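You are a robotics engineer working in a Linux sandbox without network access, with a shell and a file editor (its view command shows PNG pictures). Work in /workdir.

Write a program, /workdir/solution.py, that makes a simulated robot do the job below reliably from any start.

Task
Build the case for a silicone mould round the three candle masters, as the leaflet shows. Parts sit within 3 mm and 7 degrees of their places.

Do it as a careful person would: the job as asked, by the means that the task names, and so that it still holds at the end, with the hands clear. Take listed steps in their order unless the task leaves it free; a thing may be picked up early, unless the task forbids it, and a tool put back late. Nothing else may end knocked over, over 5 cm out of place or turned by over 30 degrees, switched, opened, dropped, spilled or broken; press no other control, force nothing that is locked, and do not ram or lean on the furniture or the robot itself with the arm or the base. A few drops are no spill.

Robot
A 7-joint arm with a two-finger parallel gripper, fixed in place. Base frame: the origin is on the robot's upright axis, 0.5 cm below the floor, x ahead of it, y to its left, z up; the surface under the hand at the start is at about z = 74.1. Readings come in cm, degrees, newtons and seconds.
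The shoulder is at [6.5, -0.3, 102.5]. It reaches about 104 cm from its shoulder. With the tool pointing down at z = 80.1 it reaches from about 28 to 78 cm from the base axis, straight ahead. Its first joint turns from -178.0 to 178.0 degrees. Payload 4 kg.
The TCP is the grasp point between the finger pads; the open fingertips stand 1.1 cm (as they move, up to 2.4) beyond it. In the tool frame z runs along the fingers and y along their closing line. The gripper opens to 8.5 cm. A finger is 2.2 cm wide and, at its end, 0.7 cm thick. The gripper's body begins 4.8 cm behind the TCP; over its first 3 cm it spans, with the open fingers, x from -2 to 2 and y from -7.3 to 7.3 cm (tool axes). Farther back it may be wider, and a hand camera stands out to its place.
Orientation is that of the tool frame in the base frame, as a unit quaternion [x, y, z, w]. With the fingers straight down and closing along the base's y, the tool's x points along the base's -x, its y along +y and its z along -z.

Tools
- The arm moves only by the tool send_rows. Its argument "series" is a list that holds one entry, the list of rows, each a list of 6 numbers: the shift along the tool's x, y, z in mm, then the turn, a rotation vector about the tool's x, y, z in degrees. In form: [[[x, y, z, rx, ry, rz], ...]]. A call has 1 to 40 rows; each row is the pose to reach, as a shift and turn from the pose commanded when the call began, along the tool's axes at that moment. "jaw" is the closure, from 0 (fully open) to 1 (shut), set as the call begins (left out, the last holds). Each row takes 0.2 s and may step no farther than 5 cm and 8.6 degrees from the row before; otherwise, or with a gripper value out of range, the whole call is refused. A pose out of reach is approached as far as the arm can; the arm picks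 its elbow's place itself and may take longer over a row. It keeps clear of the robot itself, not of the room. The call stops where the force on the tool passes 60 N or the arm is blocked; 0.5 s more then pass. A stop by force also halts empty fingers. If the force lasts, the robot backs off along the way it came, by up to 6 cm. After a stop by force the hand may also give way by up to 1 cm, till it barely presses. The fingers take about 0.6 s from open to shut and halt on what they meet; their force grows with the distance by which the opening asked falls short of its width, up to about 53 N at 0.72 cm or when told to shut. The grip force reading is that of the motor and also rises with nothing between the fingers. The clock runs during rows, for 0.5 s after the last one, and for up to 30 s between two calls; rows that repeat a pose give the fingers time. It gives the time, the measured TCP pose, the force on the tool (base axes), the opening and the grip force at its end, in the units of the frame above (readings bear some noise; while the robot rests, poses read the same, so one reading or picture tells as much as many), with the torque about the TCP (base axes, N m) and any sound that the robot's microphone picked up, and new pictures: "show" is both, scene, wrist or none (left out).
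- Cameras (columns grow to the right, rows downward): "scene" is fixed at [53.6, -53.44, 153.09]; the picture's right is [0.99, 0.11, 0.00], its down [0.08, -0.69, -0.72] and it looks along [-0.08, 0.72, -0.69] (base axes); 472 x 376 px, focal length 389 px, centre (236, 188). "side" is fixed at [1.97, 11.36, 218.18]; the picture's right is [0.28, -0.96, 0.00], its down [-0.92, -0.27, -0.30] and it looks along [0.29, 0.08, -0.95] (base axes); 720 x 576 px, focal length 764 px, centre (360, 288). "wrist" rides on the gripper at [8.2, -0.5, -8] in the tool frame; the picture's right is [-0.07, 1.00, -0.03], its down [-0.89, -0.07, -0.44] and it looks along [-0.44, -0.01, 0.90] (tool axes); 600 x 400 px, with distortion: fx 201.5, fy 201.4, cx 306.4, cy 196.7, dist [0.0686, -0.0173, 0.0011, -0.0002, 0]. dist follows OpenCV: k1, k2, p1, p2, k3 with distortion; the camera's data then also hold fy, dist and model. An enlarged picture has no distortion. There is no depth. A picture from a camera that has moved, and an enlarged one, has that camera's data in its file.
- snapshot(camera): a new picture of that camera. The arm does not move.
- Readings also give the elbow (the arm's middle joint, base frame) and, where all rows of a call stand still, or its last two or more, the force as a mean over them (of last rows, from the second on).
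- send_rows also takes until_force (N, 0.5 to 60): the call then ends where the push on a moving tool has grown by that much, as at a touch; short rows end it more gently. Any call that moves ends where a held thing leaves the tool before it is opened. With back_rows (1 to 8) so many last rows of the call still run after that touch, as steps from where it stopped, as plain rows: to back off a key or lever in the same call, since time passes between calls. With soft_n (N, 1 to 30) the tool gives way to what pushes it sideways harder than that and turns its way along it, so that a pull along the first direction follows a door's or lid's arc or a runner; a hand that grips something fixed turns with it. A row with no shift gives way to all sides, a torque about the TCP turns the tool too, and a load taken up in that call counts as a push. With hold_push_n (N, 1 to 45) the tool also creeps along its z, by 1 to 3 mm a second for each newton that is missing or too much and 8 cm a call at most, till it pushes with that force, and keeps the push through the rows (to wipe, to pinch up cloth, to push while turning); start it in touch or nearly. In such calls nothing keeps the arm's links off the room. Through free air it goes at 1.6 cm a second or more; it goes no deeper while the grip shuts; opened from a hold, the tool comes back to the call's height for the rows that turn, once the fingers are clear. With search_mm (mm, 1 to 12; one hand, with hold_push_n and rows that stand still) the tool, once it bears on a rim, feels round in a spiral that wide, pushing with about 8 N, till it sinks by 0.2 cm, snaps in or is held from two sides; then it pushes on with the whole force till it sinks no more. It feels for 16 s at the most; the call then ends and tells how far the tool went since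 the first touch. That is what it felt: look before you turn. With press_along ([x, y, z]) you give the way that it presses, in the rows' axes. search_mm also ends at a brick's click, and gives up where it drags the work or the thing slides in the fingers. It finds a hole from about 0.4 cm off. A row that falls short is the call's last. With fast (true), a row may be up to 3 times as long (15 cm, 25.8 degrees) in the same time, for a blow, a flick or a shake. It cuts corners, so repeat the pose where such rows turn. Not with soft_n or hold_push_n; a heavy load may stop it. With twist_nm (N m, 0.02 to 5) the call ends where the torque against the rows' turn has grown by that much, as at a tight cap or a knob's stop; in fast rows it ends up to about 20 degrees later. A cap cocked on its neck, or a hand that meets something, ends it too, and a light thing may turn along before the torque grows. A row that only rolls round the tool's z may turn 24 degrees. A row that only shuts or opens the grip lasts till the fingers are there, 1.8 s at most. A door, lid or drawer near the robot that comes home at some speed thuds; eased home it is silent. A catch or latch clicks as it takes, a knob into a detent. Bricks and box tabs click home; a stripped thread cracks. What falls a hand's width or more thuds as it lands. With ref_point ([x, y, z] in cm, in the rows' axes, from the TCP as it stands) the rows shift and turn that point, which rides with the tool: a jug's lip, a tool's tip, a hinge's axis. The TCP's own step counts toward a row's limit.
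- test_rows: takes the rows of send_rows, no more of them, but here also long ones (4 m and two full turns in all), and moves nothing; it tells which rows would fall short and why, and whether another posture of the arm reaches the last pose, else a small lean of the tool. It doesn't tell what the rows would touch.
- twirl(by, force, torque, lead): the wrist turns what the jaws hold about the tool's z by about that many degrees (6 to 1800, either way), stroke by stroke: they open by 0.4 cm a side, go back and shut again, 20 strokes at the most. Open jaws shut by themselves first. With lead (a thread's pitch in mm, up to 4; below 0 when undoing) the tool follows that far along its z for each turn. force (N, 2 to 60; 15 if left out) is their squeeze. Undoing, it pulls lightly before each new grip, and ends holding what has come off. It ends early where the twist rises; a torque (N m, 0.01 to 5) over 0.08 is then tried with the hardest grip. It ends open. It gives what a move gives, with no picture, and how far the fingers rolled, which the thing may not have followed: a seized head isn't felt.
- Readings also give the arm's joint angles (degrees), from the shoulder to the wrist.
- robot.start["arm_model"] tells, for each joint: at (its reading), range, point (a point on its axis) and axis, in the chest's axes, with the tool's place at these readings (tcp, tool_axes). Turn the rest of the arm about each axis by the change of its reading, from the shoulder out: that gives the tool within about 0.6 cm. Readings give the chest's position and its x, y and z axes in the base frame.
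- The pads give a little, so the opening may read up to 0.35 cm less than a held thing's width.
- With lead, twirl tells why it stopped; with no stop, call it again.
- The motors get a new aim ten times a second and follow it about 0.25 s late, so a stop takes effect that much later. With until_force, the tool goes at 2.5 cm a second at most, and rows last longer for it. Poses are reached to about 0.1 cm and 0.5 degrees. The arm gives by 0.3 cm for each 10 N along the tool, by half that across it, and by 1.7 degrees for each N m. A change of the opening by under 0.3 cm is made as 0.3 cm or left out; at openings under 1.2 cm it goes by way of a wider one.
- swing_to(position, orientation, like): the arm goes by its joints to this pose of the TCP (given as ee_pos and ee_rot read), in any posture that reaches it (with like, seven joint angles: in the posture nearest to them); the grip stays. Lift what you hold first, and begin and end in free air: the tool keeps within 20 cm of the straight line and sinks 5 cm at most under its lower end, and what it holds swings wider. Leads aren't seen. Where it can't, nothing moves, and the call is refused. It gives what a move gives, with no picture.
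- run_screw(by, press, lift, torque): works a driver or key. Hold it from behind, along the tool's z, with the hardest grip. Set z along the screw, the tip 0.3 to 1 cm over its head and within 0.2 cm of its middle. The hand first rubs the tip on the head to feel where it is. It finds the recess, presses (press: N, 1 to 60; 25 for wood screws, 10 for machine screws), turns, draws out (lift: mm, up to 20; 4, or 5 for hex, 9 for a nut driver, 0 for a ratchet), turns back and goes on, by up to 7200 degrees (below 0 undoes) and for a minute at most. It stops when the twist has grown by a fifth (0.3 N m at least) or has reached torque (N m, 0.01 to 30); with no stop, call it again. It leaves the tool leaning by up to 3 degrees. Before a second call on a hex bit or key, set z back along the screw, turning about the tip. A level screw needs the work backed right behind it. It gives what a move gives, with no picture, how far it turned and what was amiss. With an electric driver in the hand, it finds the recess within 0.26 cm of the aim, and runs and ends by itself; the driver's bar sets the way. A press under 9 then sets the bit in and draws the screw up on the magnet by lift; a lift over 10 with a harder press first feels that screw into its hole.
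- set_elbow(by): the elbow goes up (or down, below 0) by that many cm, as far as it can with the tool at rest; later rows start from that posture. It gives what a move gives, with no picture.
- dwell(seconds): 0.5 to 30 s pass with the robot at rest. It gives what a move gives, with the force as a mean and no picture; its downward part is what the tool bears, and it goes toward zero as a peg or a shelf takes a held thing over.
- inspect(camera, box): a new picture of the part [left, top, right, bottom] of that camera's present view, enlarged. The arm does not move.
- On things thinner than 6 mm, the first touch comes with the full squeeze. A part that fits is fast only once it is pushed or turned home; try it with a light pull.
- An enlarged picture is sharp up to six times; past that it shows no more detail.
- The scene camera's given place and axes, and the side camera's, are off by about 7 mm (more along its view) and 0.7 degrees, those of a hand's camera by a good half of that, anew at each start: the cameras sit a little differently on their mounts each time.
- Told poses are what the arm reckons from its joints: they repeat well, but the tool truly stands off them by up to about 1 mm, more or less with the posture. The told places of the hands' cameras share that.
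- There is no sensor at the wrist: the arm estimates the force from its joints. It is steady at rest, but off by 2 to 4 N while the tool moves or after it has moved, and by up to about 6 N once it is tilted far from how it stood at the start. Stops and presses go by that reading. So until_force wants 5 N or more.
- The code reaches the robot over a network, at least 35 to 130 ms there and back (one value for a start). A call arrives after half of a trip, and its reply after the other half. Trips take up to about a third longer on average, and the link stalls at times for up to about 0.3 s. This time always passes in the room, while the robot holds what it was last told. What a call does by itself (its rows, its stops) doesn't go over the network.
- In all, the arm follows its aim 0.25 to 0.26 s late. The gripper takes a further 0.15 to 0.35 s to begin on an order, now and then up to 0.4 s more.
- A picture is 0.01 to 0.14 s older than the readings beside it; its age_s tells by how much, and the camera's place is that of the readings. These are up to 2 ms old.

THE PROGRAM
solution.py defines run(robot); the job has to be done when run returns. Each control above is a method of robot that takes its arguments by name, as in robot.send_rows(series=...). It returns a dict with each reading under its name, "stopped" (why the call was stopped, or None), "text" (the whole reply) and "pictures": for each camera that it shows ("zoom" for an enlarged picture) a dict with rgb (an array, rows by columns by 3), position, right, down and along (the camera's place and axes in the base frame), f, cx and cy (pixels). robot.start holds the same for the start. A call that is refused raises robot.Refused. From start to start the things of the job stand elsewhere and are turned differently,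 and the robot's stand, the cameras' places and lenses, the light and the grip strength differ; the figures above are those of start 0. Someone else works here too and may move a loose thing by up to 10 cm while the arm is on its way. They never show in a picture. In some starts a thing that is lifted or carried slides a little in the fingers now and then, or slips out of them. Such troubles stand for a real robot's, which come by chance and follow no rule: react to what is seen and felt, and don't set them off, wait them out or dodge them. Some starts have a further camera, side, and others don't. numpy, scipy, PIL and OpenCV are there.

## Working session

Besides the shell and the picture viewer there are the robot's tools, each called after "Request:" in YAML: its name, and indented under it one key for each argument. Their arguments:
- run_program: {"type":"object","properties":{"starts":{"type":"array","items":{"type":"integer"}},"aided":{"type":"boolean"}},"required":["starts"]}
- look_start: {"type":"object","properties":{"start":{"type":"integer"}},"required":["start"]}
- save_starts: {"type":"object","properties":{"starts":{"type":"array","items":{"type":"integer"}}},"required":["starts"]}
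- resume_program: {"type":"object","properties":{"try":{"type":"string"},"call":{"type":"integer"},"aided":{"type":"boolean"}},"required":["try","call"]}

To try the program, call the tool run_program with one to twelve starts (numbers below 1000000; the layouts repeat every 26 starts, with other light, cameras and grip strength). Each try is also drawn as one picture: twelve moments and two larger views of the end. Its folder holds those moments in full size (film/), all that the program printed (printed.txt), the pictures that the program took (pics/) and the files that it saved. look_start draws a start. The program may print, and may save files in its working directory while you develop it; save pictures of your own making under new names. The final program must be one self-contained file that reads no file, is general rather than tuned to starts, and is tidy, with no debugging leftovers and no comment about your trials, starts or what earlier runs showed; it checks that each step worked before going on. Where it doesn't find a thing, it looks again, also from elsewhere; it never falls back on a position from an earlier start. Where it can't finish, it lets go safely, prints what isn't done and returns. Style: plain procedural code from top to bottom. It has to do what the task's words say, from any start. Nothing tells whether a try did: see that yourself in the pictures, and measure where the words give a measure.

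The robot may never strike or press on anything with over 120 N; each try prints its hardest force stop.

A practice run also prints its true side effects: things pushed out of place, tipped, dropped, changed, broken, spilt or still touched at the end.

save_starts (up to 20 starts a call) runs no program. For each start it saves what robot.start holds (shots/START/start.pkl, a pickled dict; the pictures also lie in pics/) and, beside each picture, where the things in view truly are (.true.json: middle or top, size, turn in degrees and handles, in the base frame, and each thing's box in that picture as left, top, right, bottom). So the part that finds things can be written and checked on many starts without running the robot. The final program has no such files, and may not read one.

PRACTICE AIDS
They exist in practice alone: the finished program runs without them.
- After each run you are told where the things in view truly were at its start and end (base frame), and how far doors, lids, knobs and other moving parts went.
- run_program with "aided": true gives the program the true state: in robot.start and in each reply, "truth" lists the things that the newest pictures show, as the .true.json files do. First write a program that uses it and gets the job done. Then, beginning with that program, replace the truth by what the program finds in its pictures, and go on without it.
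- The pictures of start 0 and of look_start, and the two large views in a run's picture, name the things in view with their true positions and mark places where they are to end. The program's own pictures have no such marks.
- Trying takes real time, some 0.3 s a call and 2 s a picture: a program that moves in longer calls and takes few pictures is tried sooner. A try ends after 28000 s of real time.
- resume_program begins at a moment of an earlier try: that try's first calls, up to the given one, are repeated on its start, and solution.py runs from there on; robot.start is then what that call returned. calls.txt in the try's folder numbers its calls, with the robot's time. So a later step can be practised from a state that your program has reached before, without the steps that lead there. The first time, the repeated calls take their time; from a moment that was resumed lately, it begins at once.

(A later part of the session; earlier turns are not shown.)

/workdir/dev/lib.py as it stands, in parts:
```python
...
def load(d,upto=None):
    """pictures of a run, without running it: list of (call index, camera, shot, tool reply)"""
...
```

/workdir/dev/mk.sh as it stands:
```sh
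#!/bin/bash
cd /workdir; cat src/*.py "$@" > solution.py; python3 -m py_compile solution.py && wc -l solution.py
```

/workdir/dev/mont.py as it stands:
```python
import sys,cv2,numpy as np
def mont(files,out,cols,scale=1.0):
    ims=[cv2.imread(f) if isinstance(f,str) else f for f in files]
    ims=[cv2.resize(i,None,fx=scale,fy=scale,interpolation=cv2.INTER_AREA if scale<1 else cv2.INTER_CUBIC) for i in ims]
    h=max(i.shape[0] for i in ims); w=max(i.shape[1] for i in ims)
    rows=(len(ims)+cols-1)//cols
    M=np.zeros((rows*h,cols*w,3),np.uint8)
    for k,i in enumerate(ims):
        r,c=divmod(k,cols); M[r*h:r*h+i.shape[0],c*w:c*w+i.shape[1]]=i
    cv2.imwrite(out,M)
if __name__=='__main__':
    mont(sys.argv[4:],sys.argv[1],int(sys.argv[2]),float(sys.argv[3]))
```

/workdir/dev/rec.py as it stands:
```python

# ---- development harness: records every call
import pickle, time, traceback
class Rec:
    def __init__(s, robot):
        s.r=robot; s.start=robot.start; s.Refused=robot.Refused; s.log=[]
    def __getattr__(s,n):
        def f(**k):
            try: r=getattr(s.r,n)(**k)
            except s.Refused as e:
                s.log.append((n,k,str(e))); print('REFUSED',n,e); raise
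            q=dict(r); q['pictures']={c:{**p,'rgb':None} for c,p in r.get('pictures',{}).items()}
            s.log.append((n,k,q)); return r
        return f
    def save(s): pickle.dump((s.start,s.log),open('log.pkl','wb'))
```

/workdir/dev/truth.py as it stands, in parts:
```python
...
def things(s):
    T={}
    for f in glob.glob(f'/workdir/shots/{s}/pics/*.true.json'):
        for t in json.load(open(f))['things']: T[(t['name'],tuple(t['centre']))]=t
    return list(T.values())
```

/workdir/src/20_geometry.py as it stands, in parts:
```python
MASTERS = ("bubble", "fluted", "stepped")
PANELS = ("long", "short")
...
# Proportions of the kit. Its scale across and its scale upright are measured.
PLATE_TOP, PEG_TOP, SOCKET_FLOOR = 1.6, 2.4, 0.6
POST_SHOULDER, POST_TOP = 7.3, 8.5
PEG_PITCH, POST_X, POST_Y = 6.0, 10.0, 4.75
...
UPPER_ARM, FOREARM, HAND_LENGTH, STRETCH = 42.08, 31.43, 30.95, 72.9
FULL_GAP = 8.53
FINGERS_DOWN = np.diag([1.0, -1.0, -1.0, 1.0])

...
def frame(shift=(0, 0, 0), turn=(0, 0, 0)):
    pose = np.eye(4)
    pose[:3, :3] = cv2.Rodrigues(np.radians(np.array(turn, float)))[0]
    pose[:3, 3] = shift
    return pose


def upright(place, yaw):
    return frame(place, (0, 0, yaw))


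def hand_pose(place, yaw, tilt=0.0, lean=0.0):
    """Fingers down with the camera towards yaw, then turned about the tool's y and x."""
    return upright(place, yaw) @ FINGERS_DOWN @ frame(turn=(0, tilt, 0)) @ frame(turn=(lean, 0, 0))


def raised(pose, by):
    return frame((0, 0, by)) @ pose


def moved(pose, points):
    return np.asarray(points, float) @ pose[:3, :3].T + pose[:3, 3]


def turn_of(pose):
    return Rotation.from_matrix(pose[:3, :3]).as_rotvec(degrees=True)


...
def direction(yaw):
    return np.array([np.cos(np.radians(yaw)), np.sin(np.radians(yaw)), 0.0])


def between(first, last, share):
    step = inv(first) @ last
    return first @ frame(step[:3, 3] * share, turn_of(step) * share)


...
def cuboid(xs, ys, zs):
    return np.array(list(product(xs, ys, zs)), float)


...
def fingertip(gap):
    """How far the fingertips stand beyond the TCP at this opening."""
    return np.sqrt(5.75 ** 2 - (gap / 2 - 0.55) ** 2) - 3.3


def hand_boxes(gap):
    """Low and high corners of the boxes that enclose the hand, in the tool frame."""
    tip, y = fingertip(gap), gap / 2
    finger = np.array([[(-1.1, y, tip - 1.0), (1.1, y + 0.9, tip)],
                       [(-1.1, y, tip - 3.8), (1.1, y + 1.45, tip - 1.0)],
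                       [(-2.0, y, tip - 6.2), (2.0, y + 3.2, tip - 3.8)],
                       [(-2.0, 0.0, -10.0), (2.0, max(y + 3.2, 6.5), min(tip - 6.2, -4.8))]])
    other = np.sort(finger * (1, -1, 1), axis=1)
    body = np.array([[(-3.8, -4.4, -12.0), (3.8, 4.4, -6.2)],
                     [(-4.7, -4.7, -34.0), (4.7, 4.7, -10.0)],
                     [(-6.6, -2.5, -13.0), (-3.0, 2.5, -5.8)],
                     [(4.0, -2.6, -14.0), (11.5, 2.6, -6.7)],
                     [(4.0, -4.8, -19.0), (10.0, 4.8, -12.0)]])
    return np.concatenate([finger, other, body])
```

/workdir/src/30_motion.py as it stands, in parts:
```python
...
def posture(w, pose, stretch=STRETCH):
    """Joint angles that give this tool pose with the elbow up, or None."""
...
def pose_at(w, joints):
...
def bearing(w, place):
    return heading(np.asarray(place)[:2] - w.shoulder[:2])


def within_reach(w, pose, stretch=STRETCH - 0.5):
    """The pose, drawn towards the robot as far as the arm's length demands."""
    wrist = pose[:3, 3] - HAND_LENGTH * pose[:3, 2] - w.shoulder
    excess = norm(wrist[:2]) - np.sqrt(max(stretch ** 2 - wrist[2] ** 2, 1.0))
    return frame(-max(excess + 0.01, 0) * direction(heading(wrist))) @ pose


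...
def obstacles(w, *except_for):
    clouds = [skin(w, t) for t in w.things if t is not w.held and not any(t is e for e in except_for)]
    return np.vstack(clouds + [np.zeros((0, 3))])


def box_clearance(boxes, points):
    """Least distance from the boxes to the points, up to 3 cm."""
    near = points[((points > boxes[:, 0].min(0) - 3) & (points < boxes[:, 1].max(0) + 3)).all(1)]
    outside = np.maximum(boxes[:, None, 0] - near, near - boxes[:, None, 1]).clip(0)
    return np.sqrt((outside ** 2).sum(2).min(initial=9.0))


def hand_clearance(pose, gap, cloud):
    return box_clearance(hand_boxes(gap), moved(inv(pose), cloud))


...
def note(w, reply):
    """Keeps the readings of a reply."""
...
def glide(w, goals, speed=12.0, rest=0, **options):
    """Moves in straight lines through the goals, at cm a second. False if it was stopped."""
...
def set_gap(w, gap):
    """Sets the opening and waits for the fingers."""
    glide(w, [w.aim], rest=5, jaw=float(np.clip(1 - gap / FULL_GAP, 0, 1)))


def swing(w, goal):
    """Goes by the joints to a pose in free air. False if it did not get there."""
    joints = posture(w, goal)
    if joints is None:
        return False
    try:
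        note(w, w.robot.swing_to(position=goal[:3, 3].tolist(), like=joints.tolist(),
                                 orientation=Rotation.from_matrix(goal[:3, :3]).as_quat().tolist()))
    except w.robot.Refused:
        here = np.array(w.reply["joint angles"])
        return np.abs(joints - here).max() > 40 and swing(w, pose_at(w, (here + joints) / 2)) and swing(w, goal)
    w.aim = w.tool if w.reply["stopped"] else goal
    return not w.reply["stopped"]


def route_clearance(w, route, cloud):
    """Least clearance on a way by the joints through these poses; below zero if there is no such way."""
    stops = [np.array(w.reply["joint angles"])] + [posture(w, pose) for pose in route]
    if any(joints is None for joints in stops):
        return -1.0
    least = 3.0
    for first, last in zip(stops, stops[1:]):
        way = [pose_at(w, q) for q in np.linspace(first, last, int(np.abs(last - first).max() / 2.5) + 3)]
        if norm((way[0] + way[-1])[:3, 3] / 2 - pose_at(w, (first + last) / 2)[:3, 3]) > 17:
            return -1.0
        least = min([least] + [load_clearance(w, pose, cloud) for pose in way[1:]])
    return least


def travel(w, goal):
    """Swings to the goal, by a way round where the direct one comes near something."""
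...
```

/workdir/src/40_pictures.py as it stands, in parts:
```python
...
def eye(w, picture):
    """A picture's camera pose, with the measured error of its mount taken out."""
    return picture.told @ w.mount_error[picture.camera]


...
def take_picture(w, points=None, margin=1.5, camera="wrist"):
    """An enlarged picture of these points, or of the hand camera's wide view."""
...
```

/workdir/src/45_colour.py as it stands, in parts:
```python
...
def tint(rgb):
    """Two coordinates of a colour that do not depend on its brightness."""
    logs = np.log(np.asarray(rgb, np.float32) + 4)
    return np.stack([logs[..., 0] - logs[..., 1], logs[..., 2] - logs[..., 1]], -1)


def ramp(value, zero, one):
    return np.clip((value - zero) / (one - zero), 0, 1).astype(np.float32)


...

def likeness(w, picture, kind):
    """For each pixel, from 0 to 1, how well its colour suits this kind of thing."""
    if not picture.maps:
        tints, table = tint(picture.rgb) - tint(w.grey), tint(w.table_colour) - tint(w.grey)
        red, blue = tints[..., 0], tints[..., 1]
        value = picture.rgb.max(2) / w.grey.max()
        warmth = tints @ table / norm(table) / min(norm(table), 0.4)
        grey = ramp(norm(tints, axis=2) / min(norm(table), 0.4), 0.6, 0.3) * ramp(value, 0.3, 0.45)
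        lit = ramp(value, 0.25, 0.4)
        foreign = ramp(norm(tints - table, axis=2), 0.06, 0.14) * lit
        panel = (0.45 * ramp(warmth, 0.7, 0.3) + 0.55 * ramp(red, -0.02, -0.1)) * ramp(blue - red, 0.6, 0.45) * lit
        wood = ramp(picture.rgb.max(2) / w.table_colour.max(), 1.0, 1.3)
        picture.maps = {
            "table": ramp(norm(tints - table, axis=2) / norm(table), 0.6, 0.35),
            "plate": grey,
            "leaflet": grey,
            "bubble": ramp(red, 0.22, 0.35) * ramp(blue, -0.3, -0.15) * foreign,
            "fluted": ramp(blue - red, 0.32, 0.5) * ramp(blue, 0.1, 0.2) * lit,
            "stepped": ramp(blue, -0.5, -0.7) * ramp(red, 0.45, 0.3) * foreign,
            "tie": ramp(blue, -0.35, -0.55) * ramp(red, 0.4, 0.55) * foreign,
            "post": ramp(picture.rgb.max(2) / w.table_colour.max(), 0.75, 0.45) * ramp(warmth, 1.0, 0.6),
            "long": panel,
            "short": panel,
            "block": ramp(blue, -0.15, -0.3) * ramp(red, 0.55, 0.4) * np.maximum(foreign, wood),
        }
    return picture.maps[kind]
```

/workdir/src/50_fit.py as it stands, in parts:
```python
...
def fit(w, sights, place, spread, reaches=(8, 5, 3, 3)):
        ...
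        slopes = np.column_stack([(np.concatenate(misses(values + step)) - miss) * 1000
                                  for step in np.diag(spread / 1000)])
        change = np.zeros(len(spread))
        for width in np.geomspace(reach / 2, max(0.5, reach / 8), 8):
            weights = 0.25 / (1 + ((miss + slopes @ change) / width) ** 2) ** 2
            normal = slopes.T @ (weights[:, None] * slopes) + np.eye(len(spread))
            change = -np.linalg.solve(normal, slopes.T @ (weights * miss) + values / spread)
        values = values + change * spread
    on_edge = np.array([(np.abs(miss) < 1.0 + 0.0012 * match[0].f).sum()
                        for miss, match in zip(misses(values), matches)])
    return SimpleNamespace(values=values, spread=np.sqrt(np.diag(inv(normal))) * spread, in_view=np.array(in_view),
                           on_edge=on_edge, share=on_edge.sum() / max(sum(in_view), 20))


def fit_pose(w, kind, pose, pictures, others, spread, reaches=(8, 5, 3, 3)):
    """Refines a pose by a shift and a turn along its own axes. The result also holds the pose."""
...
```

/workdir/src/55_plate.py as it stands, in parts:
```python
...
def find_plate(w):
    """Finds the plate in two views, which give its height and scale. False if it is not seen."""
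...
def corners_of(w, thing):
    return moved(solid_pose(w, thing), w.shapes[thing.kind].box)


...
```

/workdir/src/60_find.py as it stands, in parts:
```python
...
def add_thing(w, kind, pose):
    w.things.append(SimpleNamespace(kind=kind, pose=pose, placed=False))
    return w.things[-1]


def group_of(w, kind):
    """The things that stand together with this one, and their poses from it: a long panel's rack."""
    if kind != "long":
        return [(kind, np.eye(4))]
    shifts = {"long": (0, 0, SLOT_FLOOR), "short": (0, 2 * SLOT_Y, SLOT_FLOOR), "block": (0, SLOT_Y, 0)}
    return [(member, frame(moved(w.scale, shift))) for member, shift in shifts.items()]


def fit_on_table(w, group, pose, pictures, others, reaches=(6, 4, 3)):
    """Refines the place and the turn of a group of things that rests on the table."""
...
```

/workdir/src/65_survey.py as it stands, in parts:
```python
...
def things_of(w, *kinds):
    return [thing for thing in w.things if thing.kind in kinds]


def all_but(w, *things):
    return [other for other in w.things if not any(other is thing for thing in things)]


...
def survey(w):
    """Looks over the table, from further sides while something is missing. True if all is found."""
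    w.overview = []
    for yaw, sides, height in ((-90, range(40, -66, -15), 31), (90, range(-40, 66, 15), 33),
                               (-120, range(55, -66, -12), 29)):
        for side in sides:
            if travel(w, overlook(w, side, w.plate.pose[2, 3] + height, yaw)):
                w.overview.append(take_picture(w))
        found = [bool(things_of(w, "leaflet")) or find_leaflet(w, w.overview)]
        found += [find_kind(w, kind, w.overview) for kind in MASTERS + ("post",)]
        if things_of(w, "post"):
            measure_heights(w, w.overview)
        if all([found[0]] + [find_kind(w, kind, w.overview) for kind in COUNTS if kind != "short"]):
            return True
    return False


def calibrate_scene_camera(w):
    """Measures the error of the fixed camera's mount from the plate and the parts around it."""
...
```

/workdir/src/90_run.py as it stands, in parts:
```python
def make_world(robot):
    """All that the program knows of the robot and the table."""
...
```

```bash
cd /workdir && python3 - <<'E'
s=open('src/45_colour.py').read()
a=s.index('def likeness')
s=s[:a]+'''def likeness(w, picture, kind):
    """For each pixel, from 0 to 1, how well its colour suits this kind of thing."""
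    if picture.maps:
        return picture.maps[kind]
    tints, table = tint(picture.rgb) - tint(w.grey), tint(w.table_colour) - tint(w.grey)
    hue, purity, value = cv2.split(cv2.cvtColor(np.float32(picture.rgb / w.grey), cv2.COLOR_RGB2HSV))
    brightness = picture.rgb.max(2) / w.table_colour.max()
    warmth = tints @ table / norm(table) / min(norm(table), 0.4)
    lit = ramp(value, 0.25, 0.4)
    foreign = ramp(norm(tints - table, axis=2), 0.06, 0.14) * lit
    grey = ramp(norm(tints, axis=2) / min(norm(table), 0.4), 0.6, 0.3) * ramp(value, 0.3, 0.45)

    def hued(middle, width):
        return ramp(np.abs((hue - middle + 180) % 360 - 180), width + 5, width)

    panel = (0.45 * ramp(warmth, 0.7, 0.3) + 0.55 * ramp(tints[..., 0], -0.02, -0.1)) * ramp(purity, 0.45, 0.35) * lit
    picture.maps = {
        "table": ramp(norm(tints - table, axis=2) / norm(table), 0.6, 0.35),
        "plate": grey,
        "leaflet": grey,
        "bubble": hued(-9, 21) * ramp(purity, 0.18, 0.28) * foreign,
        "fluted": hued(208, 24) * ramp(purity, 0.25, 0.38) * lit,
        "stepped": hued(47, 13) * ramp(purity, 0.45, 0.57) * foreign,
        "tie": hued(20, 14) * ramp(purity, 0.52, 0.64) * foreign,
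        "post": ramp(brightness, 0.75, 0.45) * ramp(warmth, 1.0, 0.6),
        "long": panel,
        "short": panel,
        "block": hued(30, 18) * ramp(purity, 0.2, 0.3) * np.maximum(foreign, ramp(brightness, 1.0, 1.3)),
    }
    return picture.maps[kind]


'''
open('src/45_colour.py','w').write(s)

s=open('src/50_fit.py').read()
s=s.replace("(np.abs(miss) < 1.0 + 0.0012 * match[0].f)","(np.abs(miss) < min(1.0 + 0.0012 * match[0].f, 2.0))")
open('src/50_fit.py','w').write(s)

s=open('src/30_motion.py').read()
a=s.index('def swing'); b=s.index('def route_clearance')
s=s[:a]+'''def swing(w, goal):
    """Goes by the joints to a pose in free air, with the elbow aside if need be. False if it did not get there."""
    joints, here = posture(w, goal), np.array(w.reply["joint angles"])
    if joints is None:
        return False
    for swivel in (0, 15, 35):
        try:
            note(w, w.robot.swing_to(position=goal[:3, 3].tolist(), like=(joints + swivel * ELBOW_ASIDE).tolist(),
                                     orientation=Rotation.from_matrix(goal[:3, :3]).as_quat().tolist()))
        except w.robot.Refused:
            if np.abs(joints - here).max() > 100:
                return swing(w, pose_at(w, (here + joints) / 2)) and swing(w, goal)
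            continue
        w.aim = w.tool if w.reply["stopped"] else goal
        return not w.reply["stopped"]
    return False


'''+s[b:]
open('src/30_motion.py','w').write(s)
s=open('src/20_geometry.py').read()
s=s.replace("FULL_GAP = 8.53\n","ELBOW_ASIDE = np.array([-0.5, 0, -1, 0, 0.6, 0, -0.3])\nFULL_GAP = 8.53\n")
open('src/20_geometry.py','w').write(s)
s=open('src/65_survey.py').read()
s=s.replace("((-90, range(40, -66, -15), 31), (90, range(-40, 66, 15), 33),\n                               (-120, range(55, -66, -12), 29))","((-90, range(-62, 44, 15), 31), (90, range(-40, 51, 15), 33),\n                               (-120, range(-60, 49, 12), 29))")
open('src/65_survey.py','w').write(s)
E
cat > src/70_plan.py <<'E'
# ---------------------------------------------------------------- choosing grasps

def width_of(w, kind):
    return 2 * w.shapes[kind].high[1] * w.scale[1, 1]


def turns_of(kind):
    """The turns about its upright axis that leave a part looking the same."""
    return [upright((0, 0, 0), yaw) for yaw in range(0, 360, 90 if kind in MASTERS + ("post",) else 180)]


def grips(w, kind):
    """The ways to hold a part, best first: their costs, and the part's pose in the tool frame."""
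    half_length, _, top = moved(w.scale, w.shapes[kind].high)
    surface, width = moved(w.scale, w.shapes[kind].skin), width_of(w, kind)
    shares = (0,) if kind in MASTERS + ("post",) else (0, -0.25, 0.25, -0.5, 0.5, -0.7, 0.7)
    options = []
    for tilt, share, shallow in product(range(-40, 56, 5), shares, (0, 1) if kind == "post" else (0,)):
        sine = np.sin(np.radians(tilt))
        if kind == "post":
            contact, bite = (0, 0, top - 3.2), 0.3 if shallow else 1.6
        elif kind in PANELS:
            contact, bite = (share * half_length, 0, top - 1.0), 1.0
        else:
            contact, bite = (share * half_length + sine, 0, 0.25 + 0.9 * abs(sine)), 0.0
        grip = inv(hand_pose(contact, 0, tilt) @ frame((0, 0, bite - fingertip(width))))
        if box_clearance(hand_boxes(width)[[3, 7, 8, 9, 10, 11, 12]], moved(grip, surface)) > 0.3:
            options.append((abs(tilt) / (12 if tilt > 0 else 8) + 5 * abs(share) + 4 * shallow, grip))
    return sorted(options, key=lambda option: option[0])


def way_up(w, tool, foot, straight):
    """Poses from the tool's, straight up by so much, then on till a part's foot is over all other parts."""
    rise = w.plate.pose[2, 3] + (SOCKET_FLOOR + POST_TOP) * w.scale[2, 2] + 2.5 - foot
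    return [tool, raised(tool, straight), within_reach(w, raised(tool, max(rise, straight)))]


def way_cost(w, way, gap, cloud):
    """What speaks against the open hand taking this way; infinite if it cannot."""
    postures = [posture(w, pose) for pose in way]
    if any(joints is None for joints in postures):
        return np.inf
    corners = np.array([moved(way[0], cuboid(*box.T)) for box in hand_boxes(gap)])
    heights = corners[..., 2].min(1) - w.plate.pose[2, 3]
    if heights.min() < -0.1 or heights[8:].min() < 1.0:
        return np.inf
    poses = [between(a, b, share) for a, b in zip(way, way[1:]) for share in (0, 0.3, 0.6)]
    clearance = min(hand_clearance(pose, gap, cloud) for pose in poses)
    if clearance < 0.15:
        return np.inf
    return 1.0 / clearance + abs(postures[0][6]) / 400 + max(0, 25 - postures[1][3]) / 10


def best_hold(w, kind, pose, grip, straight, cloud, leans=(0,)):
    """The best way for the hand to hold a part at this pose by this grip."""
    best = SimpleNamespace(cost=np.inf)
    pads = frame((0, 0, fingertip(width_of(w, kind)) - 0.8))
    for lean, play, turn in product(leans, (2.0, 0.9), turns_of(kind)):
        penalty = abs(lean) + (2.0 - play) / 2
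        if penalty < best.cost:
            tool = pose @ turn @ inv(grip) @ pads @ frame(turn=(lean, 0, 0)) @ inv(pads)
            way, gap = way_up(w, tool, pose[2, 3], straight), width_of(w, kind) + play
            cost = penalty + way_cost(w, way, gap, cloud)
            if cost < best.cost:
                best = SimpleNamespace(cost=cost, way=way, gap=gap, turn=turn)
    return best


def plan_move(w, part, goals, straight):
    """The best grip for taking the part to one of the goals, with the holds at both ends; or None."""
    cloud, best = obstacles(w, part), None
    in_slot = part.kind in PANELS
    leans = (0, 2, -2, 4, -4, 6, -6, 9, -9) if in_slot else (0,)
    for cost, grip in grips(w, part.kind):
        if best and cost + 0.7 > best.cost:
            break
        pick = best_hold(w, part.kind, part.pose, grip, 2.2 if in_slot else 0.5, cloud, leans)
        for goal in goals:
            if cost + pick.cost < (best.cost if best else np.inf):
                put = best_hold(w, part.kind, goal, grip, straight, cloud)
                if cost + pick.cost + put.cost < (best.cost if best else np.inf):
                    best = SimpleNamespace(cost=cost + pick.cost + put.cost, grip=grip, pick=pick, put=put, goal=goal)
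    return best


def seats(w, order):
    """The places of the parts in the leaflet's steps: kind, pose on the plate, and the height where it engages."""
    steps = [[(kind, (k - 1) * PEG_PITCH, 0, 0, PLATE_TOP, PEG_TOP) for k, kind in enumerate(order)],
             [("post", x, y, 0, SOCKET_FLOOR, PLATE_TOP) for x, y in product((-POST_X, POST_X), (-POST_Y, POST_Y))]]
    pins = SOCKET_FLOOR + POST_TOP
    steps += [[("long", 0, y, 0, PLATE_TOP, pins) for y in (-POST_Y, POST_Y)],
              [("short", x, 0, 90, PLATE_TOP, pins) for x in (-POST_X, POST_X)],
              [("tie", x, 0, 90, SOCKET_FLOOR + POST_SHOULDER, pins) for x in (-POST_X, POST_X)]]
    return [[SimpleNamespace(kind=kind, offset=upright(moved(w.scale, (x, y, z)), yaw), part=None,
                             depth=(top - z) * w.scale[2, 2]) for kind, x, y, yaw, z, top in step] for step in steps]


E
cat > dev/t3.py <<'E'
from lib import *
from truth import things
for k in range(26):
    T=things(k); st=pickle.load(open(f'shots/{k}/start.pkl','rb')); w=make_world(SimpleNamespace(start=st))
    pl=[t for t in T if 'plate' in t['name']][0]; s=pl['size'][0]/25; h=[t for t in T if 'post' in t['name']][0]['size'][2]/8.5
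    w.scale=np.diag([s,s,h,1]); w.things=[t for t in map(true_thing,T) if t.kind not in('block','leaflet')]; w.plate=things_of(w,'plate')[0]
    for l in things_of(w,'long'): add_thing(w,'block',l.pose@frame((0,2.2*s,-.57*h)))
    if w.plate.pose[:3,0]@direction(bearing(w,w.plate.pose[:3,3])-90)<0: w.plate.pose=w.plate.pose@upright((0,0,0),180)
    out='%2d'%k; t0=time.time()
    for step in seats(w,MASTERS):
        for seat in step:
            goal=w.plate.pose@seat.offset
            plans=[(plan_move(w,p,[goal],seat.depth+.8),p) for p in things_of(w,seat.kind) if not p.placed]
            if not plans: out+=' %s:?'%seat.kind[:2]; continue
            pl,p=min(plans,key=lambda a:a[0].cost if a[0] else 1e9)
            if pl is None: out+=' %s:NONE(%d,%d)'%(seat.kind[:2],norm((p.pose[:3,3]-w.shoulder)[:2]),norm((goal[:3,3]-w.shoulder)[:2]))
            else:
                g=inv(pl.grip); tilt=np.degrees(np.arcsin(g[0,2])); lean=np.degrees(np.arcsin(pl.pick.way[0][2,1]))
                out+=' %s%.0f'%(seat.kind[:2],pl.cost)+('t%.0f'%tilt if abs(tilt)>1 else '')+('x%.0f'%g[0,3] if abs(g[0,3])>1 else '')+('L%.0f'%lean if abs(lean)>1 else '')
            p.pose=goal; p.placed=True
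    print(out,'%.0fs'%(time.time()-t0))
E
python3 dev/t3.py
```

```text
 0 bu2 fl2 st2 po1 po1 po1 po1 lo3 lo3 sh4 sh3 ti1 ti2t10 6s
 1 bu2 fl2 st2 po1 po1 po2 po1 lo4 lo4 sh6 sh6 ti1 ti3t5 16s
 2 bu2 fl2 st3t5 po1 po1 po2 po2t5 lo5t10 lo5t15 sh5 sh5t5 ti1 ti1 13s
 3 bu2 fl2 st2 po1 po1 po1 po1 lo4 lo10L-6 sh6 sh6 ti1 ti1 21s
 4 bu4t25 fl2 st2 po1 po1 po1 po2t10 lo3 lo6t5L-2 sh5 sh4 ti1 ti1 9s
 5 bu2 fl2 st2 po1 po1 po1 po1 lo3 lo4t5 sh:NONE(55,62) sh7 ti1 ti1 17s
 6 bu2 fl:NONE(78,48) st2 po1 po1 po1 po1 lo2 lo2 sh6 sh5 ti1 ti1 12s
 7 bu6t40 fl2 st2 po1 po1 po1 po1 lo4 lo11L-6 sh:NONE(67,69) sh:NONE(71,52) ti1 ti1 20s
 8 bu2 fl2 st2 po1 po2 po1 po1 lo4 lo8t-15x2 sh:NONE(57,42) sh:NONE(72,59) ti1 ti1 26s
 9 bu2 fl5t25 st2 po1 po1 po1 po1 lo3 lo3 sh6 sh5 ti1 ti4t25 13s
10 bu2 fl2 st3t5 po1 po1 po1 po1 lo3 lo7t30x-3 sh5 sh7t10 ti1 ti1 16s
11 bu2 fl2 st2 po1 po1 po1 po1 lo2 lo3t5 sh4 sh4 ti1 ti1 6s
12 bu2 fl3t5 st2 po1 po1 po2 po2t10 lo4 lo9t30x-3 sh8 sh13t10L4 ti1 ti2t5 19s
13 bu2 fl2 st3 po1 po1 po1 po1 lo3 lo9t30x-3 sh7 sh8t5 ti1 ti1 20s
14 bu:NONE(84,67) fl2 st2 po2 po2t10 po2 po1 lo3 lo11t35x-3L2 sh8t10 sh13t15L4 ti2t5 ti1 20s
15 bu2 fl2 st2 po1 po1 po2 po1 lo3 lo4t5 sh5 sh5 ti1 ti3t20 13s
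16 bu2 fl2 st2 po1 po1 po1 po2t5 lo4 lo4 sh6 sh5 ti1 ti5t15x-2 17s
17 bu2 fl2 st3t10 po1 po1 po1 po1 lo3 lo4t5 sh4 sh4 ti1 ti1 8s
18 bu4 fl3 st2 po1 po1 po1 po1 lo6t20 lo9t35x-3 sh6 sh10t5x-2L2 ti1 ti2 17s
19 bu2 fl2 st3t10 po1 po1 po1 po1 lo3 lo3 sh5 sh4 ti1 ti1 9s
20 bu3t15 fl2 st2 po1 po2 po2 po1 lo3 lo11t20L4 sh:NONE(72,56) sh:NONE(64,56) ti1 ti1 23s
21 bu4t20 fl2 st2 po1 po1 po1 po1 lo3 lo3 sh5 sh5 ti1 ti1 11s
22 bu2 fl2 st:NONE(52,39) po1 po1 po1 po1 lo2 lo2 sh3 sh3 ti1 ti5t40 5s
23 bu2 fl2 st2 po1 po1 po1 po1 lo2 lo3t5 sh6 sh5 ti1 ti:NONE(85,51) 8s
24 bu3t-5 fl2 st2 po1 po1 po1 po1 lo3 lo4 sh:NONE(56,56) sh7 ti1 ti5t-25 16s
25 bu3 fl2t5 st2 po1 po1 po1 po1 lo3 lo3 sh5 sh4 ti1 ti:NONE(83,51) 10s
```

```bash
cd /workdir
python3 - <<'E'
s=open('src/70_plan.py').read()
s=s.replace('''(0, 1) if kind == "post" else (0,)):''','''(0, 1) if kind in PANELS + ("post",) else (0,)):''')
s=s.replace("contact, bite = (share * half_length, 0, top - 1.0), 1.0","contact, bite = (share * half_length, 0, top - 1.0), 0.3 if shallow else 1.0")
s=s.replace("range(-40, 56, 5)","(-45, -30, -15, -7, 0, 5, 10, 17, 25, 33, 40, 47, 55)")
open('src/70_plan.py','w').write(s)
s=open('src/20_geometry.py').read()
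s=s.replace('''    finger = np.array([[(-1.1, y, tip - 1.0), (1.1, y + 0.9, tip)],
                       [(-1.1, y, tip - 3.8), (1.1, y + 1.45, tip - 1.0)],''','''    finger = np.array([[(-1.1, y, tip - 1.2), (1.1, y + 0.85, tip)],
                       [(-1.1, y, tip - 3.8), (1.1, y + 1.45, tip - 1.2)],''')
open('src/20_geometry.py','w').write(s)
E
cat > src/75_handle.py <<'E'
# ---------------------------------------------------------------- handling

def look_at(w, thing, margin=2.0):
    """Enlarged pictures of a thing from both cameras."""
    return [take_picture(w, corners_of(w, thing), margin, camera) for camera in ("wrist", "scene")]


def grasp(w, part, plan):
    """Takes the part from above and lifts it. False if it is not in the hand then."""
    down, lifted, high = plan.pick.way
    set_gap(w, plan.pick.gap)
    if glide(w, [high, raised(lifted, 0)], until_force=12) and glide(w, [down], speed=2.5, until_force=12):
        set_gap(w, 0)
        LOG('gap', w.gap - width_of(w, part.kind), w.reply["gripper_force"], w.reply["force"])
        if abs(w.gap + 0.1 - width_of(w, part.kind)) < 0.3:
            w.held, w.grip = part, plan.grip
            return glide(w, [lifted], speed=3) and glide(w, [high])
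    return False


def measure_hold(w):
    """Measures the plate and the held part again."""
    part = w.held
    wide = take_picture(w, corners_of(w, w.plate), 1.0)
    result = fit_on_table(w, group_of(w, "plate"), w.plate.pose, [wide], all_but(w, w.plate))
    LOG('plate', result.values, result.spread, result.share)
    pictures = look_at(w, part, 1.0)
    result = fit_pose(w, part.kind, w.tool @ w.grip, pictures, all_but(w, part), (0.3, 0.1, 0.3, 0.7, 3, 1), (24, 16, 10, 6, 4, 3))
    LOG('hold', result.values, result.spread, result.on_edge, result.in_view)
    w.grip = inv(w.tool) @ result.pose


def insert(w, seat, plan):
    goal = w.plate.pose @ seat.offset @ plan.put.turn
    travel(w, plan.put.way[2])
    for k in range(2):
        glide(w, [raised(goal, seat.depth + 0.6) @ inv(w.grip)], speed=8)
        measure_hold(w)
    glide(w, [raised(goal, seat.depth + 0.25) @ inv(w.grip)], speed=3)
    for force in (6, 12, 25):
        ok = glide(w, [raised(goal, -0.8) @ inv(w.grip)], speed=1.5, until_force=force)
        error = inv(goal) @ w.tool @ w.grip
        LOG('down', ok, error[:3, 3], turn_of(error), w.reply["force"], w.reply["torque"], w.reply.get("sound"))
        if error[2, 3] < 0.15:
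            break
    part, w.held = w.held, None
    set_gap(w, plan.put.gap)
    glide(w, plan.put.way[1:])
    set_gap(w, FULL_GAP)
    part.pose, part.placed = goal, True
    result = fit_pose(w, part.kind, goal, look_at(w, part), all_but(w, part), (0.3, 0.3, 0.5, 3, 3, 3), (16, 10, 6, 4, 3))
    LOG('check', result.values, result.on_edge, result.in_view)


E
cat > dev/h1.py <<'E'

np.set_printoptions(precision=2,suppress=True,linewidth=200)
LOGF=open('log.txt','w')
def LOG(*a): print('[%d]'%len(ROB.log),*[round(x,2) if isinstance(x,float) else x for x in a],file=LOGF,flush=True)
def dump(w,name='w.pkl',pics=()):
    d={k:v for k,v in vars(w).items() if k not in('robot','shapes','overview')}
    d['robot']=SimpleNamespace(start=w.robot.start)
    pickle.dump(d,open(name,'wb'))
def run(robot):
    global ROB
    ROB=robot=Rec(robot)
    try:
        w=make_world(robot)
        print(find_plate(w),survey(w)); r=calibrate_scene_camera(w); LOG(r.on_edge,r.in_view,w.plate.pose[:3,3],np.diag(w.scale))
        if w.plate.pose[:3,0]@w.leaflet.pose[:3,0]<0: w.plate.pose=w.plate.pose@upright((0,0,0),180)
        dump(w,'w0.pkl')
        for step in seats(w,MASTERS):
            for seat in step:
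                part=[p for p in things_of(w,seat.kind) if not p.placed][0]
                LOG('==',seat.kind,w.reply['time_s'])
                goal=w.plate.pose@seat.offset
                plan=plan_move(w,part,[goal],seat.depth+.8)
                if not plan: LOG('noplan'); continue
                if not travel(w,plan.pick.way[2]): LOG('notravel'); continue
                r=fit_on_table(w,[(part.kind,np.eye(4))],part.pose,look_at(w,part),all_but(w,part),(16,10,6,4,3)); LOG('look',r.values,r.on_edge,r.in_view)
                part.pose=r.pose
                plan=plan_move(w,part,[goal],seat.depth+.8)
                if not grasp(w,part,plan): LOG('nograsp',w.reply['text']); return
                insert(w,seat,plan)
    finally: robot.save(); dump(w)
E
dev/mk.sh dev/rec.py dev/h1.py
```

```text
1142 solution.py
```

Request:
run_program:
  starts: [0,4]
  aided: true

```text
start 0: the program ran to its end; ended at 175 s after 110 calls; force stops 0; side effects: mb stepped was dropped, not set down; picture: runs/012_start0/film.png
truly, at the start (base frame, cm): mould case plate middle [61.6, 24.3, 75.3], turned -54.0 degrees; corner post middle [56.6, 1.8, 78.5], turned -69.0 degrees; corner post middle [53.9, -4.7, 78.5], turned -68.0 degrees; corner post middle [61.7, -5.2, 78.5], turned -74.0 degrees; corner post middle [61.7, -17.0, 78.5], turned -42.0 degrees; bubble candle master middle [42.5, 21.5, 76.7], turned 72.0 degrees; fluted candle master middle [14.5, 56.3, 76.8], turned -39.0 degrees; stepped candle master middle [44.5, 37.0, 76.7], turned -37.0 degrees; long wall panel middle [43.4, 59.7, 78.0], turned 111.0 degrees; short wall panel middle [39.1, 58.0, 78.0], turned 111.0 degrees; tie bar middle [27.7, 37.9, 74.9], turned -113.0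 degrees; long wall panel middle [74.5, -1.2, 78.0], turned 126.0 degrees; short wall panel middle [70.8, -3.9, 78.0], turned 126.0 degrees; tie bar middle [80.3, 8.3, 74.9], turned 62.0 degrees; panel block middle [41.3, 58.9, 75.1], turned -69.0 degrees
truly, at the end (base frame, cm): mould case plate middle [61.6, 24.3, 75.3], turned -54.0 degrees; corner post middle [56.6, 1.8, 78.5], turned -69.0 degrees; corner post middle [53.9, -4.7, 78.5], turned -68.0 degrees; corner post middle [61.7, -5.2, 78.5], turned -74.0 degrees; corner post middle [61.7, -17.0, 78.5], turned -42.0 degrees; bubble candle master middle [57.9, 29.5, 78.4], turned 36.0 degrees; fluted candle master middle [61.6, 24.3, 78.4], turned -144.0 degrees; stepped candle master middle [44.7, 37.3, 76.7], turned -26.0 degrees; long wall panel middle [43.4, 59.7, 78.0], turned 111.0 degrees; short wall panel middle [39.1, 58.0, 78.0], turned 111.0 degrees; tie bar middle [27.7, 37.9, 74.9], turned -113.0 degrees; long wall panel middle [74.5, -1.2, 78.0], turned 126.0 degrees; short wall panel middle [70.8, -3.9, 78.0], turned 126.0 degrees; tie bar middle [80.3, 8.3, 74.9], turned 62.0 degrees; panel block middle [41.3, 58.9, 75.1], turned -69.0 degrees; leaflet middle [83.4, 42.1, 87.1], turned -53.0 degrees
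True True

start 4: the program ran to its end; ended at 358 s after 244 calls; force stops 0; side effects: none; picture: runs/012_start4/film.png
truly, at the start (base frame, cm): mould case plate middle [45.6, 44.8, 76.4], turned 140.0 degrees; corner post middle [48.0, 24.7, 79.3], turned -44.0 degrees; corner post middle [59.1, 20.2, 79.3], turned -27.0 degrees; corner post middle [66.2, 17.2, 79.3], turned -65.0 degrees; corner post middle [79.9, 11.8, 79.3], turned -21.0 degrees; bubble candle master middle [41.2, 75.9, 77.7], turned 138.0 degrees; fluted candle master middle [22.2, 45.7, 77.7], turned -6.0 degrees; stepped candle master middle [8.9, 53.0, 77.7], turned -122.0 degrees; long wall panel middle [22.1, 69.2, 78.9], turned 134.0 degrees; short wall panel middle [18.5, 65.7, 78.9], turned 134.0 degrees; tie bar middle [1.4, 60.5, 76.0], turned -21.0 degrees; long wall panel middle [72.4, 30.7, 78.9], turned 123.0 degrees; short wall panel middle [68.2, 28.0, 78.9], turned 123.0 degrees; tie bar middle [48.2, 19.3, 76.0], turned 49.0 degrees; panel block middle [70.3, 29.4, 76.2], turned -57.0 degrees
truly, at the end (base frame, cm): mould case plate middle [45.6, 44.8, 76.4], turned 140.0 degrees; corner post middle [50.9, 33.3, 80.1], turned -40.0 degrees; corner post middle [57.8, 41.7, 80.1], turned -40.0 degrees; corner post middle [33.3, 48.0, 80.1], turned -40.0 degrees; corner post middle [40.3, 56.3, 80.1], turned 50.0 degrees; bubble candle master middle [40.3, 49.2, 79.2], turned -130.0 degrees; fluted candle master middle [45.5, 44.7, 79.3], turned -130.0 degrees; stepped candle master middle [50.8, 40.4, 79.2], turned 140.0 degrees; long wall panel middle [22.1, 69.2, 78.9], turned 134.0 degrees; short wall panel middle [18.5, 65.7,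 78.9], turned 134.0 degrees; tie bar middle [1.4, 60.5, 76.0], turned -21.0 degrees; long wall panel middle [72.5, 30.8, 78.9], turned 123.0 degrees; short wall panel middle [68.3, 28.1, 78.9], turned 123.0 degrees; tie bar middle [48.2, 19.3, 76.0], turned 49.0 degrees; panel block middle [70.4, 29.5, 76.2], turned -57.0 degrees; leaflet middle [76.0, 64.8, 88.9], turned -30.0 degrees
REFUSED swing_to it found no way there; nothing moved
True True
```

```bash
cd /workdir && cut -c1-170 runs/012_start0/log.txt; echo; tail -n +19 runs/012_start4/log.txt | cut -c1-170 | tail -52
```

```text
[51] [310 123 125 122 158 168 166 161 156 156] [310 131 126 122 160 172 169 179 156 156] [61.62 24.38 74.03] [1.05 1.05 1.04 1.  ]
[51] == bubble 76.9
[54] look [-0.03 -0.01 -0.    0.12] [135 126] [140 131]
[58] gap -0.01 52.7 [1.4, -1.7, 0.4]
[63] plate [-0.08 -0.04 -0.03 -0.04] [0.01 0.01 0.01 0.07] 0.99
[65] hold [-0.03 -0.02  0.11  0.02  0.12  0.04] [0.07 0.03 0.03 0.61 2.71 0.56] [29 15] [35 15]
[67] plate [-0.08 -0.05 -0.01 -0.04] [0.01 0.01 0.01 0.07] 1.0
[69] hold [-0.02  0.   -0.02 -0.01  0.31  0.04] [0.06 0.03 0.03 0.61 2.42 0.57] [31 16] [35 16]
[71] down False [-0.02 -0.03  0.15] [-0.24  0.03  0.18] [1.7, -0.5, 1.8] [0.04, 0.17, -0.07] None
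[76] check [-0.01  0.02  0.09  0.03  0.24  0.34] [136 130] [141 135]
[76] == fluted 121.8
[79] look [-0.01 -0.03  0.02 -0.31] [ 93 125] [110 126]
[83] gap -0.01 53.1 [-0.3, -2.1, 1.2]
[88] plate [-0.01 -0.01 -0.    0.02] [0.59 0.81 0.02 0.14] 1.0
[90] hold [-0.1   0.01 -0.33  0.02  0.59 -0.06] [0.04 0.03 0.07 0.59 2.61 0.56] [40 22] [45 23]
[92] plate [-0.   -0.    0.01  0.  ] [0.58 0.81 0.02 0.14] 1.0
[94] hold [-0.04 -0.   -0.06 -0.01  0.37  0.01] [0.04 0.02 0.07 0.57 2.56 0.56] [38 22] [45 23]
[96] down False [-0.1  -0.01 -0.13] [ 0.02 -0.07  0.06] [0.0, -0.2, 2.1] [-0.06, 0.14, 0.09] None
[101] check [ 0.02  0.02  0.04 -0.17 -0.02  0.18] [ 97 116] [109 122]
[101] == stepped 154.9
[104] look [-0.02 -0.03  0.04 -0.45] [ 96 122] [ 99 122]
[108] gap -0.01 52.4 [0.7, -1.4, 1.0]
[110] nograsp time_s: 174.6
ee_pos: [44.49, 36.98, 88.36]
ee_rot: [0.895, 0.445, 0.0, 0.001]
force: [0.7, -0.9, 0.3]
torque: [0.17, 0.1, -0.04]
finger_gap: 2.73
gripper_force: 2.5
joint angles: [42.8, 38.7, -1.7, 81.8, 1.4, 59.4, 8.0]
elbow: [25.7, 17.49, 135.3]
joints allow a turn about the tool's z of: [230.0, -210.0]
chest position: [0.01, 0.02, 102.48]
chest axes: [[1.0, 0.0, 0.0], [0.0, 1.0, 0.0], [0.0, 0.0, 1.0]]
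stopped in row 5: the held thing left the tool; the commanded pose is now the measured one

[148] down False [0.05 0.   0.31] [-0.18  0.07 -0.02] [0.8, 1.7, 0.2] [-0.4, 0.02, -0.05] None
[149] down True [0.06 0.02 0.31] [ 0.07  0.08 -0.02] [-0.8, -1.6, 17.6] [-0.81, 0.07, -0.01] None
[154] check [ 0.07  0.04  0.29  0.05 -0.17 -0.1 ] [126 112] [148 124]
[154] == post 233.2
[157] look [-0.   -0.05  0.04  2.83] [196 174] [203 178]
[161] gap -0.01 91.8 [0.9, -0.7, 0.6]
[166] plate [ 0.03 -0.    0.01 -0.02] [0.03 0.02 0.05 0.09] 1.0
[168] hold [-0.01  0.02  0.07 -0.18  0.1  -0.15] [0.02 0.02 0.04 0.27 0.36 0.7 ] [63 45] [68 47]
[170] plate [ 0.04 -0.01  0.01 -0.01] [0.03 0.02 0.07 0.09] 1.0
[172] hold [ 0.    0.    0.01  0.01  0.68 -0.05] [0.02 0.02 0.04 0.25 0.35 0.73] [67 47] [70 48]
[174] down False [ 0.02 -0.    0.31] [-0.17  0.26  0.05] [0.9, 0.3, 1.9] [-0.08, 0.01, -0.07] None
[175] down False [0.01 0.   0.32] [ 0.   -0.2  -0.04] [1.7, 0.2, 1.1] [-0.03, 0.13, -0.04] None
[176] down True [ 0.06 -0.    0.32] [-0.04 -0.05 -0.15] [-1.2, -4.9, 16.3] [-0.43, 0.36, -0.08] None
[181] check [ 0.06  0.02  0.37 -0.   -0.04  0.01] [147 115] [155 120]
[181] == post 269.5
[184] look [-0.03  0.01  0.05 -0.05] [162 244] [174 251]
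[188] gap -0.01 91.8 [1.3, 0.6, 0.7]
[193] plate [-0.02  0.01  0.    0.02] [0.03 0.06 0.08 0.14] 1.0
[195] hold [ 0.02  0.02 -0.28 -0.18  1.2   0.21] [0.02 0.02 0.05 0.26 0.52 0.79] [80 38] [85 42]
[197] plate [-0.03 -0.01  0.    0.01] [0.03 0.05 0.08 0.14] 1.0
[199] hold [-0.01  0.   -0.02 -0.09 -0.07  0.13] [0.02 0.02 0.04 0.23 0.46 0.75] [79 33] [83 39]
[201] down False [ 0.04 -0.04  0.3 ] [-0.08 -0.09 -0.  ] [-1.5, 1.7, 0.1] [-0.27, -0.24, -0.07] None
[202] down False [ 0.02 -0.03  0.3 ] [-0.03  0.01 -0.  ] [-1.7, 2.0, -0.3] [-0.28, -0.16, -0.19] None
[203] down True [ 0.04 -0.03  0.29] [-0.24  0.11 -0.  ] [-4.8, -0.1, 16.8] [-0.58, 0.04, -0.16] None
[208] check [ 0.06  0.02  0.32  0.13 -0.13 -0.23] [138 123] [159 127]
[208] == post 302.2
[211] look [-0.01 -0.    0.01 -0.16] [149 165] [173 167]
[215] gap -0.01 91.3 [1.4, 0.8, 1.0]
[220] plate [-0.03 -0.01  0.02  0.06] [0.02 0.02 0.03 0.09] 1.0
[222] hold [-0.06  0.02  0.08 -0.2   0.94 -0.11] [0.03 0.02 0.05 0.21 0.52 0.81] [72 32] [78 41]
[224] plate [-0.04 -0.    0.02  0.06] [0.02 0.02 0.03 0.09] 0.99
[226] hold [-0.    0.   -0.01 -0.02 -0.06 -0.01] [0.03 0.02 0.05 0.22 0.5  0.79] [73 29] [78 38]
[228] down False [0.02 0.02 0.27] [-0.15 -0.04 -0.21] [0.7, 1.0, 0.2] [-0.15, 0.1, -0.04] None
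[229] down False [0.01 0.01 0.26] [-0.05  0.17  0.15] [0.6, 1.9, 0.1] [-0.31, 0.13, -0.04] None
[230] down True [0.03 0.02 0.26] [0.   0.02 0.15] [-2.1, -0.1, 14.1] [-0.56, 0.32, -0.03] None
[235] check [ 0.08  0.04  0.29  0.12 -0.16  0.09] [129 117] [149 119]
[235] == long 336.2
[238] look [ 0.1  -0.01 -0.02  0.1 ] [121 111] [150 111]
[242] gap -0.03 88.4 [1.6, -0.4, 0.8]
[244] nograsp time_s: 357.9
ee_pos: [71.85, 30.58, 86.33]
ee_rot: [0.879, -0.475, 0.046, 0.005]
force: [0.4, -0.1, -0.3]
torque: [-0.04, -0.1, -0.17]
finger_gap: 0.0
gripper_force: 72.0
joint angles: [27.3, 71.0, 3.9, 17.2, 0.9, 89.3, -82.9]
elbow: [41.6, 17.8, 116.2]
joints allow a turn about the tool's z of: [90.0, -260.0]
chest position: [0.01, -0.01, 102.49]
chest axes: [[1.0, 0.0, 0.0], [0.0, 1.0, 0.0], [0.0, 0.0, 1.0]]
stopped in row 1: the held thing left the tool; the commanded pose is now the measured one
```

```bash
cd /workdir
sed -i 's/PLATE_TOP, PEG_TOP, SOCKET_FLOOR = 1.6, 2.4, 0.6/PLATE_TOP, PEG_TOP, SOCKET_FLOOR = 1.6, 2.4, 0.8/' src/20_geometry.py
cat > dev/t1.py <<'E'
from lib import *
ims=[]
for d,idx in(('012_start0',(60,63,64)),('012_start4',(166,167,236))):
    w,pic,out,log=load(d)
    for n,k,r in log[-4:]: print(n,len(k['series'][0]),r['time_s'],r['ee_pos'],r['force'],r['finger_gap'],r['gripper_force'],r['stopped'],[l for l in r['text'].split('\n') if 'sound' in l or 'heard' in l])
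    for j,o in enumerate(out):
        if o[0] in idx or o[0]==62 and '0' in d[-1]: ims.append(pic(j).raw[:,:,::-1])
mont(ims,'pics/m1.png',3,.7)
print(log[-1][2].keys())
E
python3 dev/t1.py; head -18 runs/012_start4/log.txt | cut -c1-150
```

```text
send_rows 2 169.8 [44.49, 36.99, 76.52] [0.8, -1.2, 1.0] 6.44 0.0 None []
send_rows 6 172.2 [44.48, 36.99, 76.53] [0.7, -1.4, 1.0] 4.41 52.4 None []
send_rows 1 173.0 [44.47, 37.02, 77.02] [0.7, -1.6, -1.6] 4.41 52.2 None []
send_rows 5 174.6 [44.49, 36.98, 88.36] [0.7, -0.9, 0.3] 2.73 2.5 stopped in row 5: the held thing left the tool; the commanded pose is now the measured one []
send_rows 5 353.4 [72.24, 30.82, 82.28] [1.4, 0.0, 1.1] 2.48 0.1 None []
send_rows 6 355.6 [72.25, 30.83, 82.39] [1.6, -0.4, 0.8] 0.43 88.4 None []
send_rows 4 356.9 [72.31, 30.89, 84.52] [1.4, 1.1, -0.3] 0.27 1.9 None []
send_rows 4 357.9 [71.85, 30.58, 86.33] [0.4, -0.1, -0.3] 0.0 72.0 stopped in row 1: the held thing left the tool; the commanded pose is now the measured one []
dict_keys(['stopped', 'text', 'time_s', 'ee_pos', 'ee_rot', 'force', 'torque', 'finger_gap', 'gripper_force', 'joint angles', 'elbow', "joints allow a turn about the tool's z of", 'chest position', 'chest axes', 'stopped in row 1', 'truth', 'pictures'])
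[52] [310 123 121 142 168 171 250 165 151 155] [310 141 123 146 169 175 251 167 156 156] [45.51 44.77 75.16] [1.14 1.14 0.98 1.  ]
[52] == bubble 77.0
[55] look [-0.   -0.08 -0.01 -1.34] [120 130] [126 138]
[59] gap 0.02 90.1 [-0.5, 0.4, 2.5]
[64] plate [ 0.01 -0.04 -0.01 -0.02] [0.02 0.03 0.02 0.16] 1.0
[66] hold [-0.02  0.04 -0.   -0.2  -0.15  0.02] [0.01 0.03 0.03 0.5  0.38 0.4 ] [69  4] [71  4]
[68] plate [ 0.03 -0.02  0.02  0.01] [0.02 0.03 0.02 0.15] 1.0
[70] hold [-0.   -0.01  0.   -0.09  0.02  0.12] [0.01 0.03 0.03 0.49 0.37 0.39] [71  3] [72  5]
[72] down False [ 0.    0.01 -0.01] [-0.17  0.21  0.03] [0.6, 1.8, 0.7] [-0.39, 0.09, -0.02] None
[77] check [ 0.02 -0.06 -0.02 -0.78  0.28  0.2 ] [114 119] [121 130]
[77] == fluted 123.8
[80] look [-0.04 -0.04  0.07 -0.26] [ 81 119] [104 123]
[84] gap 0.02 90.1 [-0.4, 1.5, 0.1]
[89] plate [ 0.02  0.02 -0.    0.11] [0.77 0.64 0.02 0.2 ] 1.0
[91] hold [-0.01  0.03 -0.13 -0.01  0.45  0.08] [0.04 0.02 0.04 0.63 2.38 0.54] [44  2] [53  3]
[93] plate [0.   0.01 0.01 0.09] [0.77 0.64 0.02 0.19] 1.0
[95] hold [ 0.02  0.    0.05 -0.03 -0.08 -0.02] [0.05 0.03 0.04 0.65 2.36 0.56] [44  4] [49  4]
[97] down False [-0.01  0.08 -0.  ] [-0.11  0.22  0.29] [1.1, 0.1, -0.4] [0.0, 0.13, -0.17] None
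```

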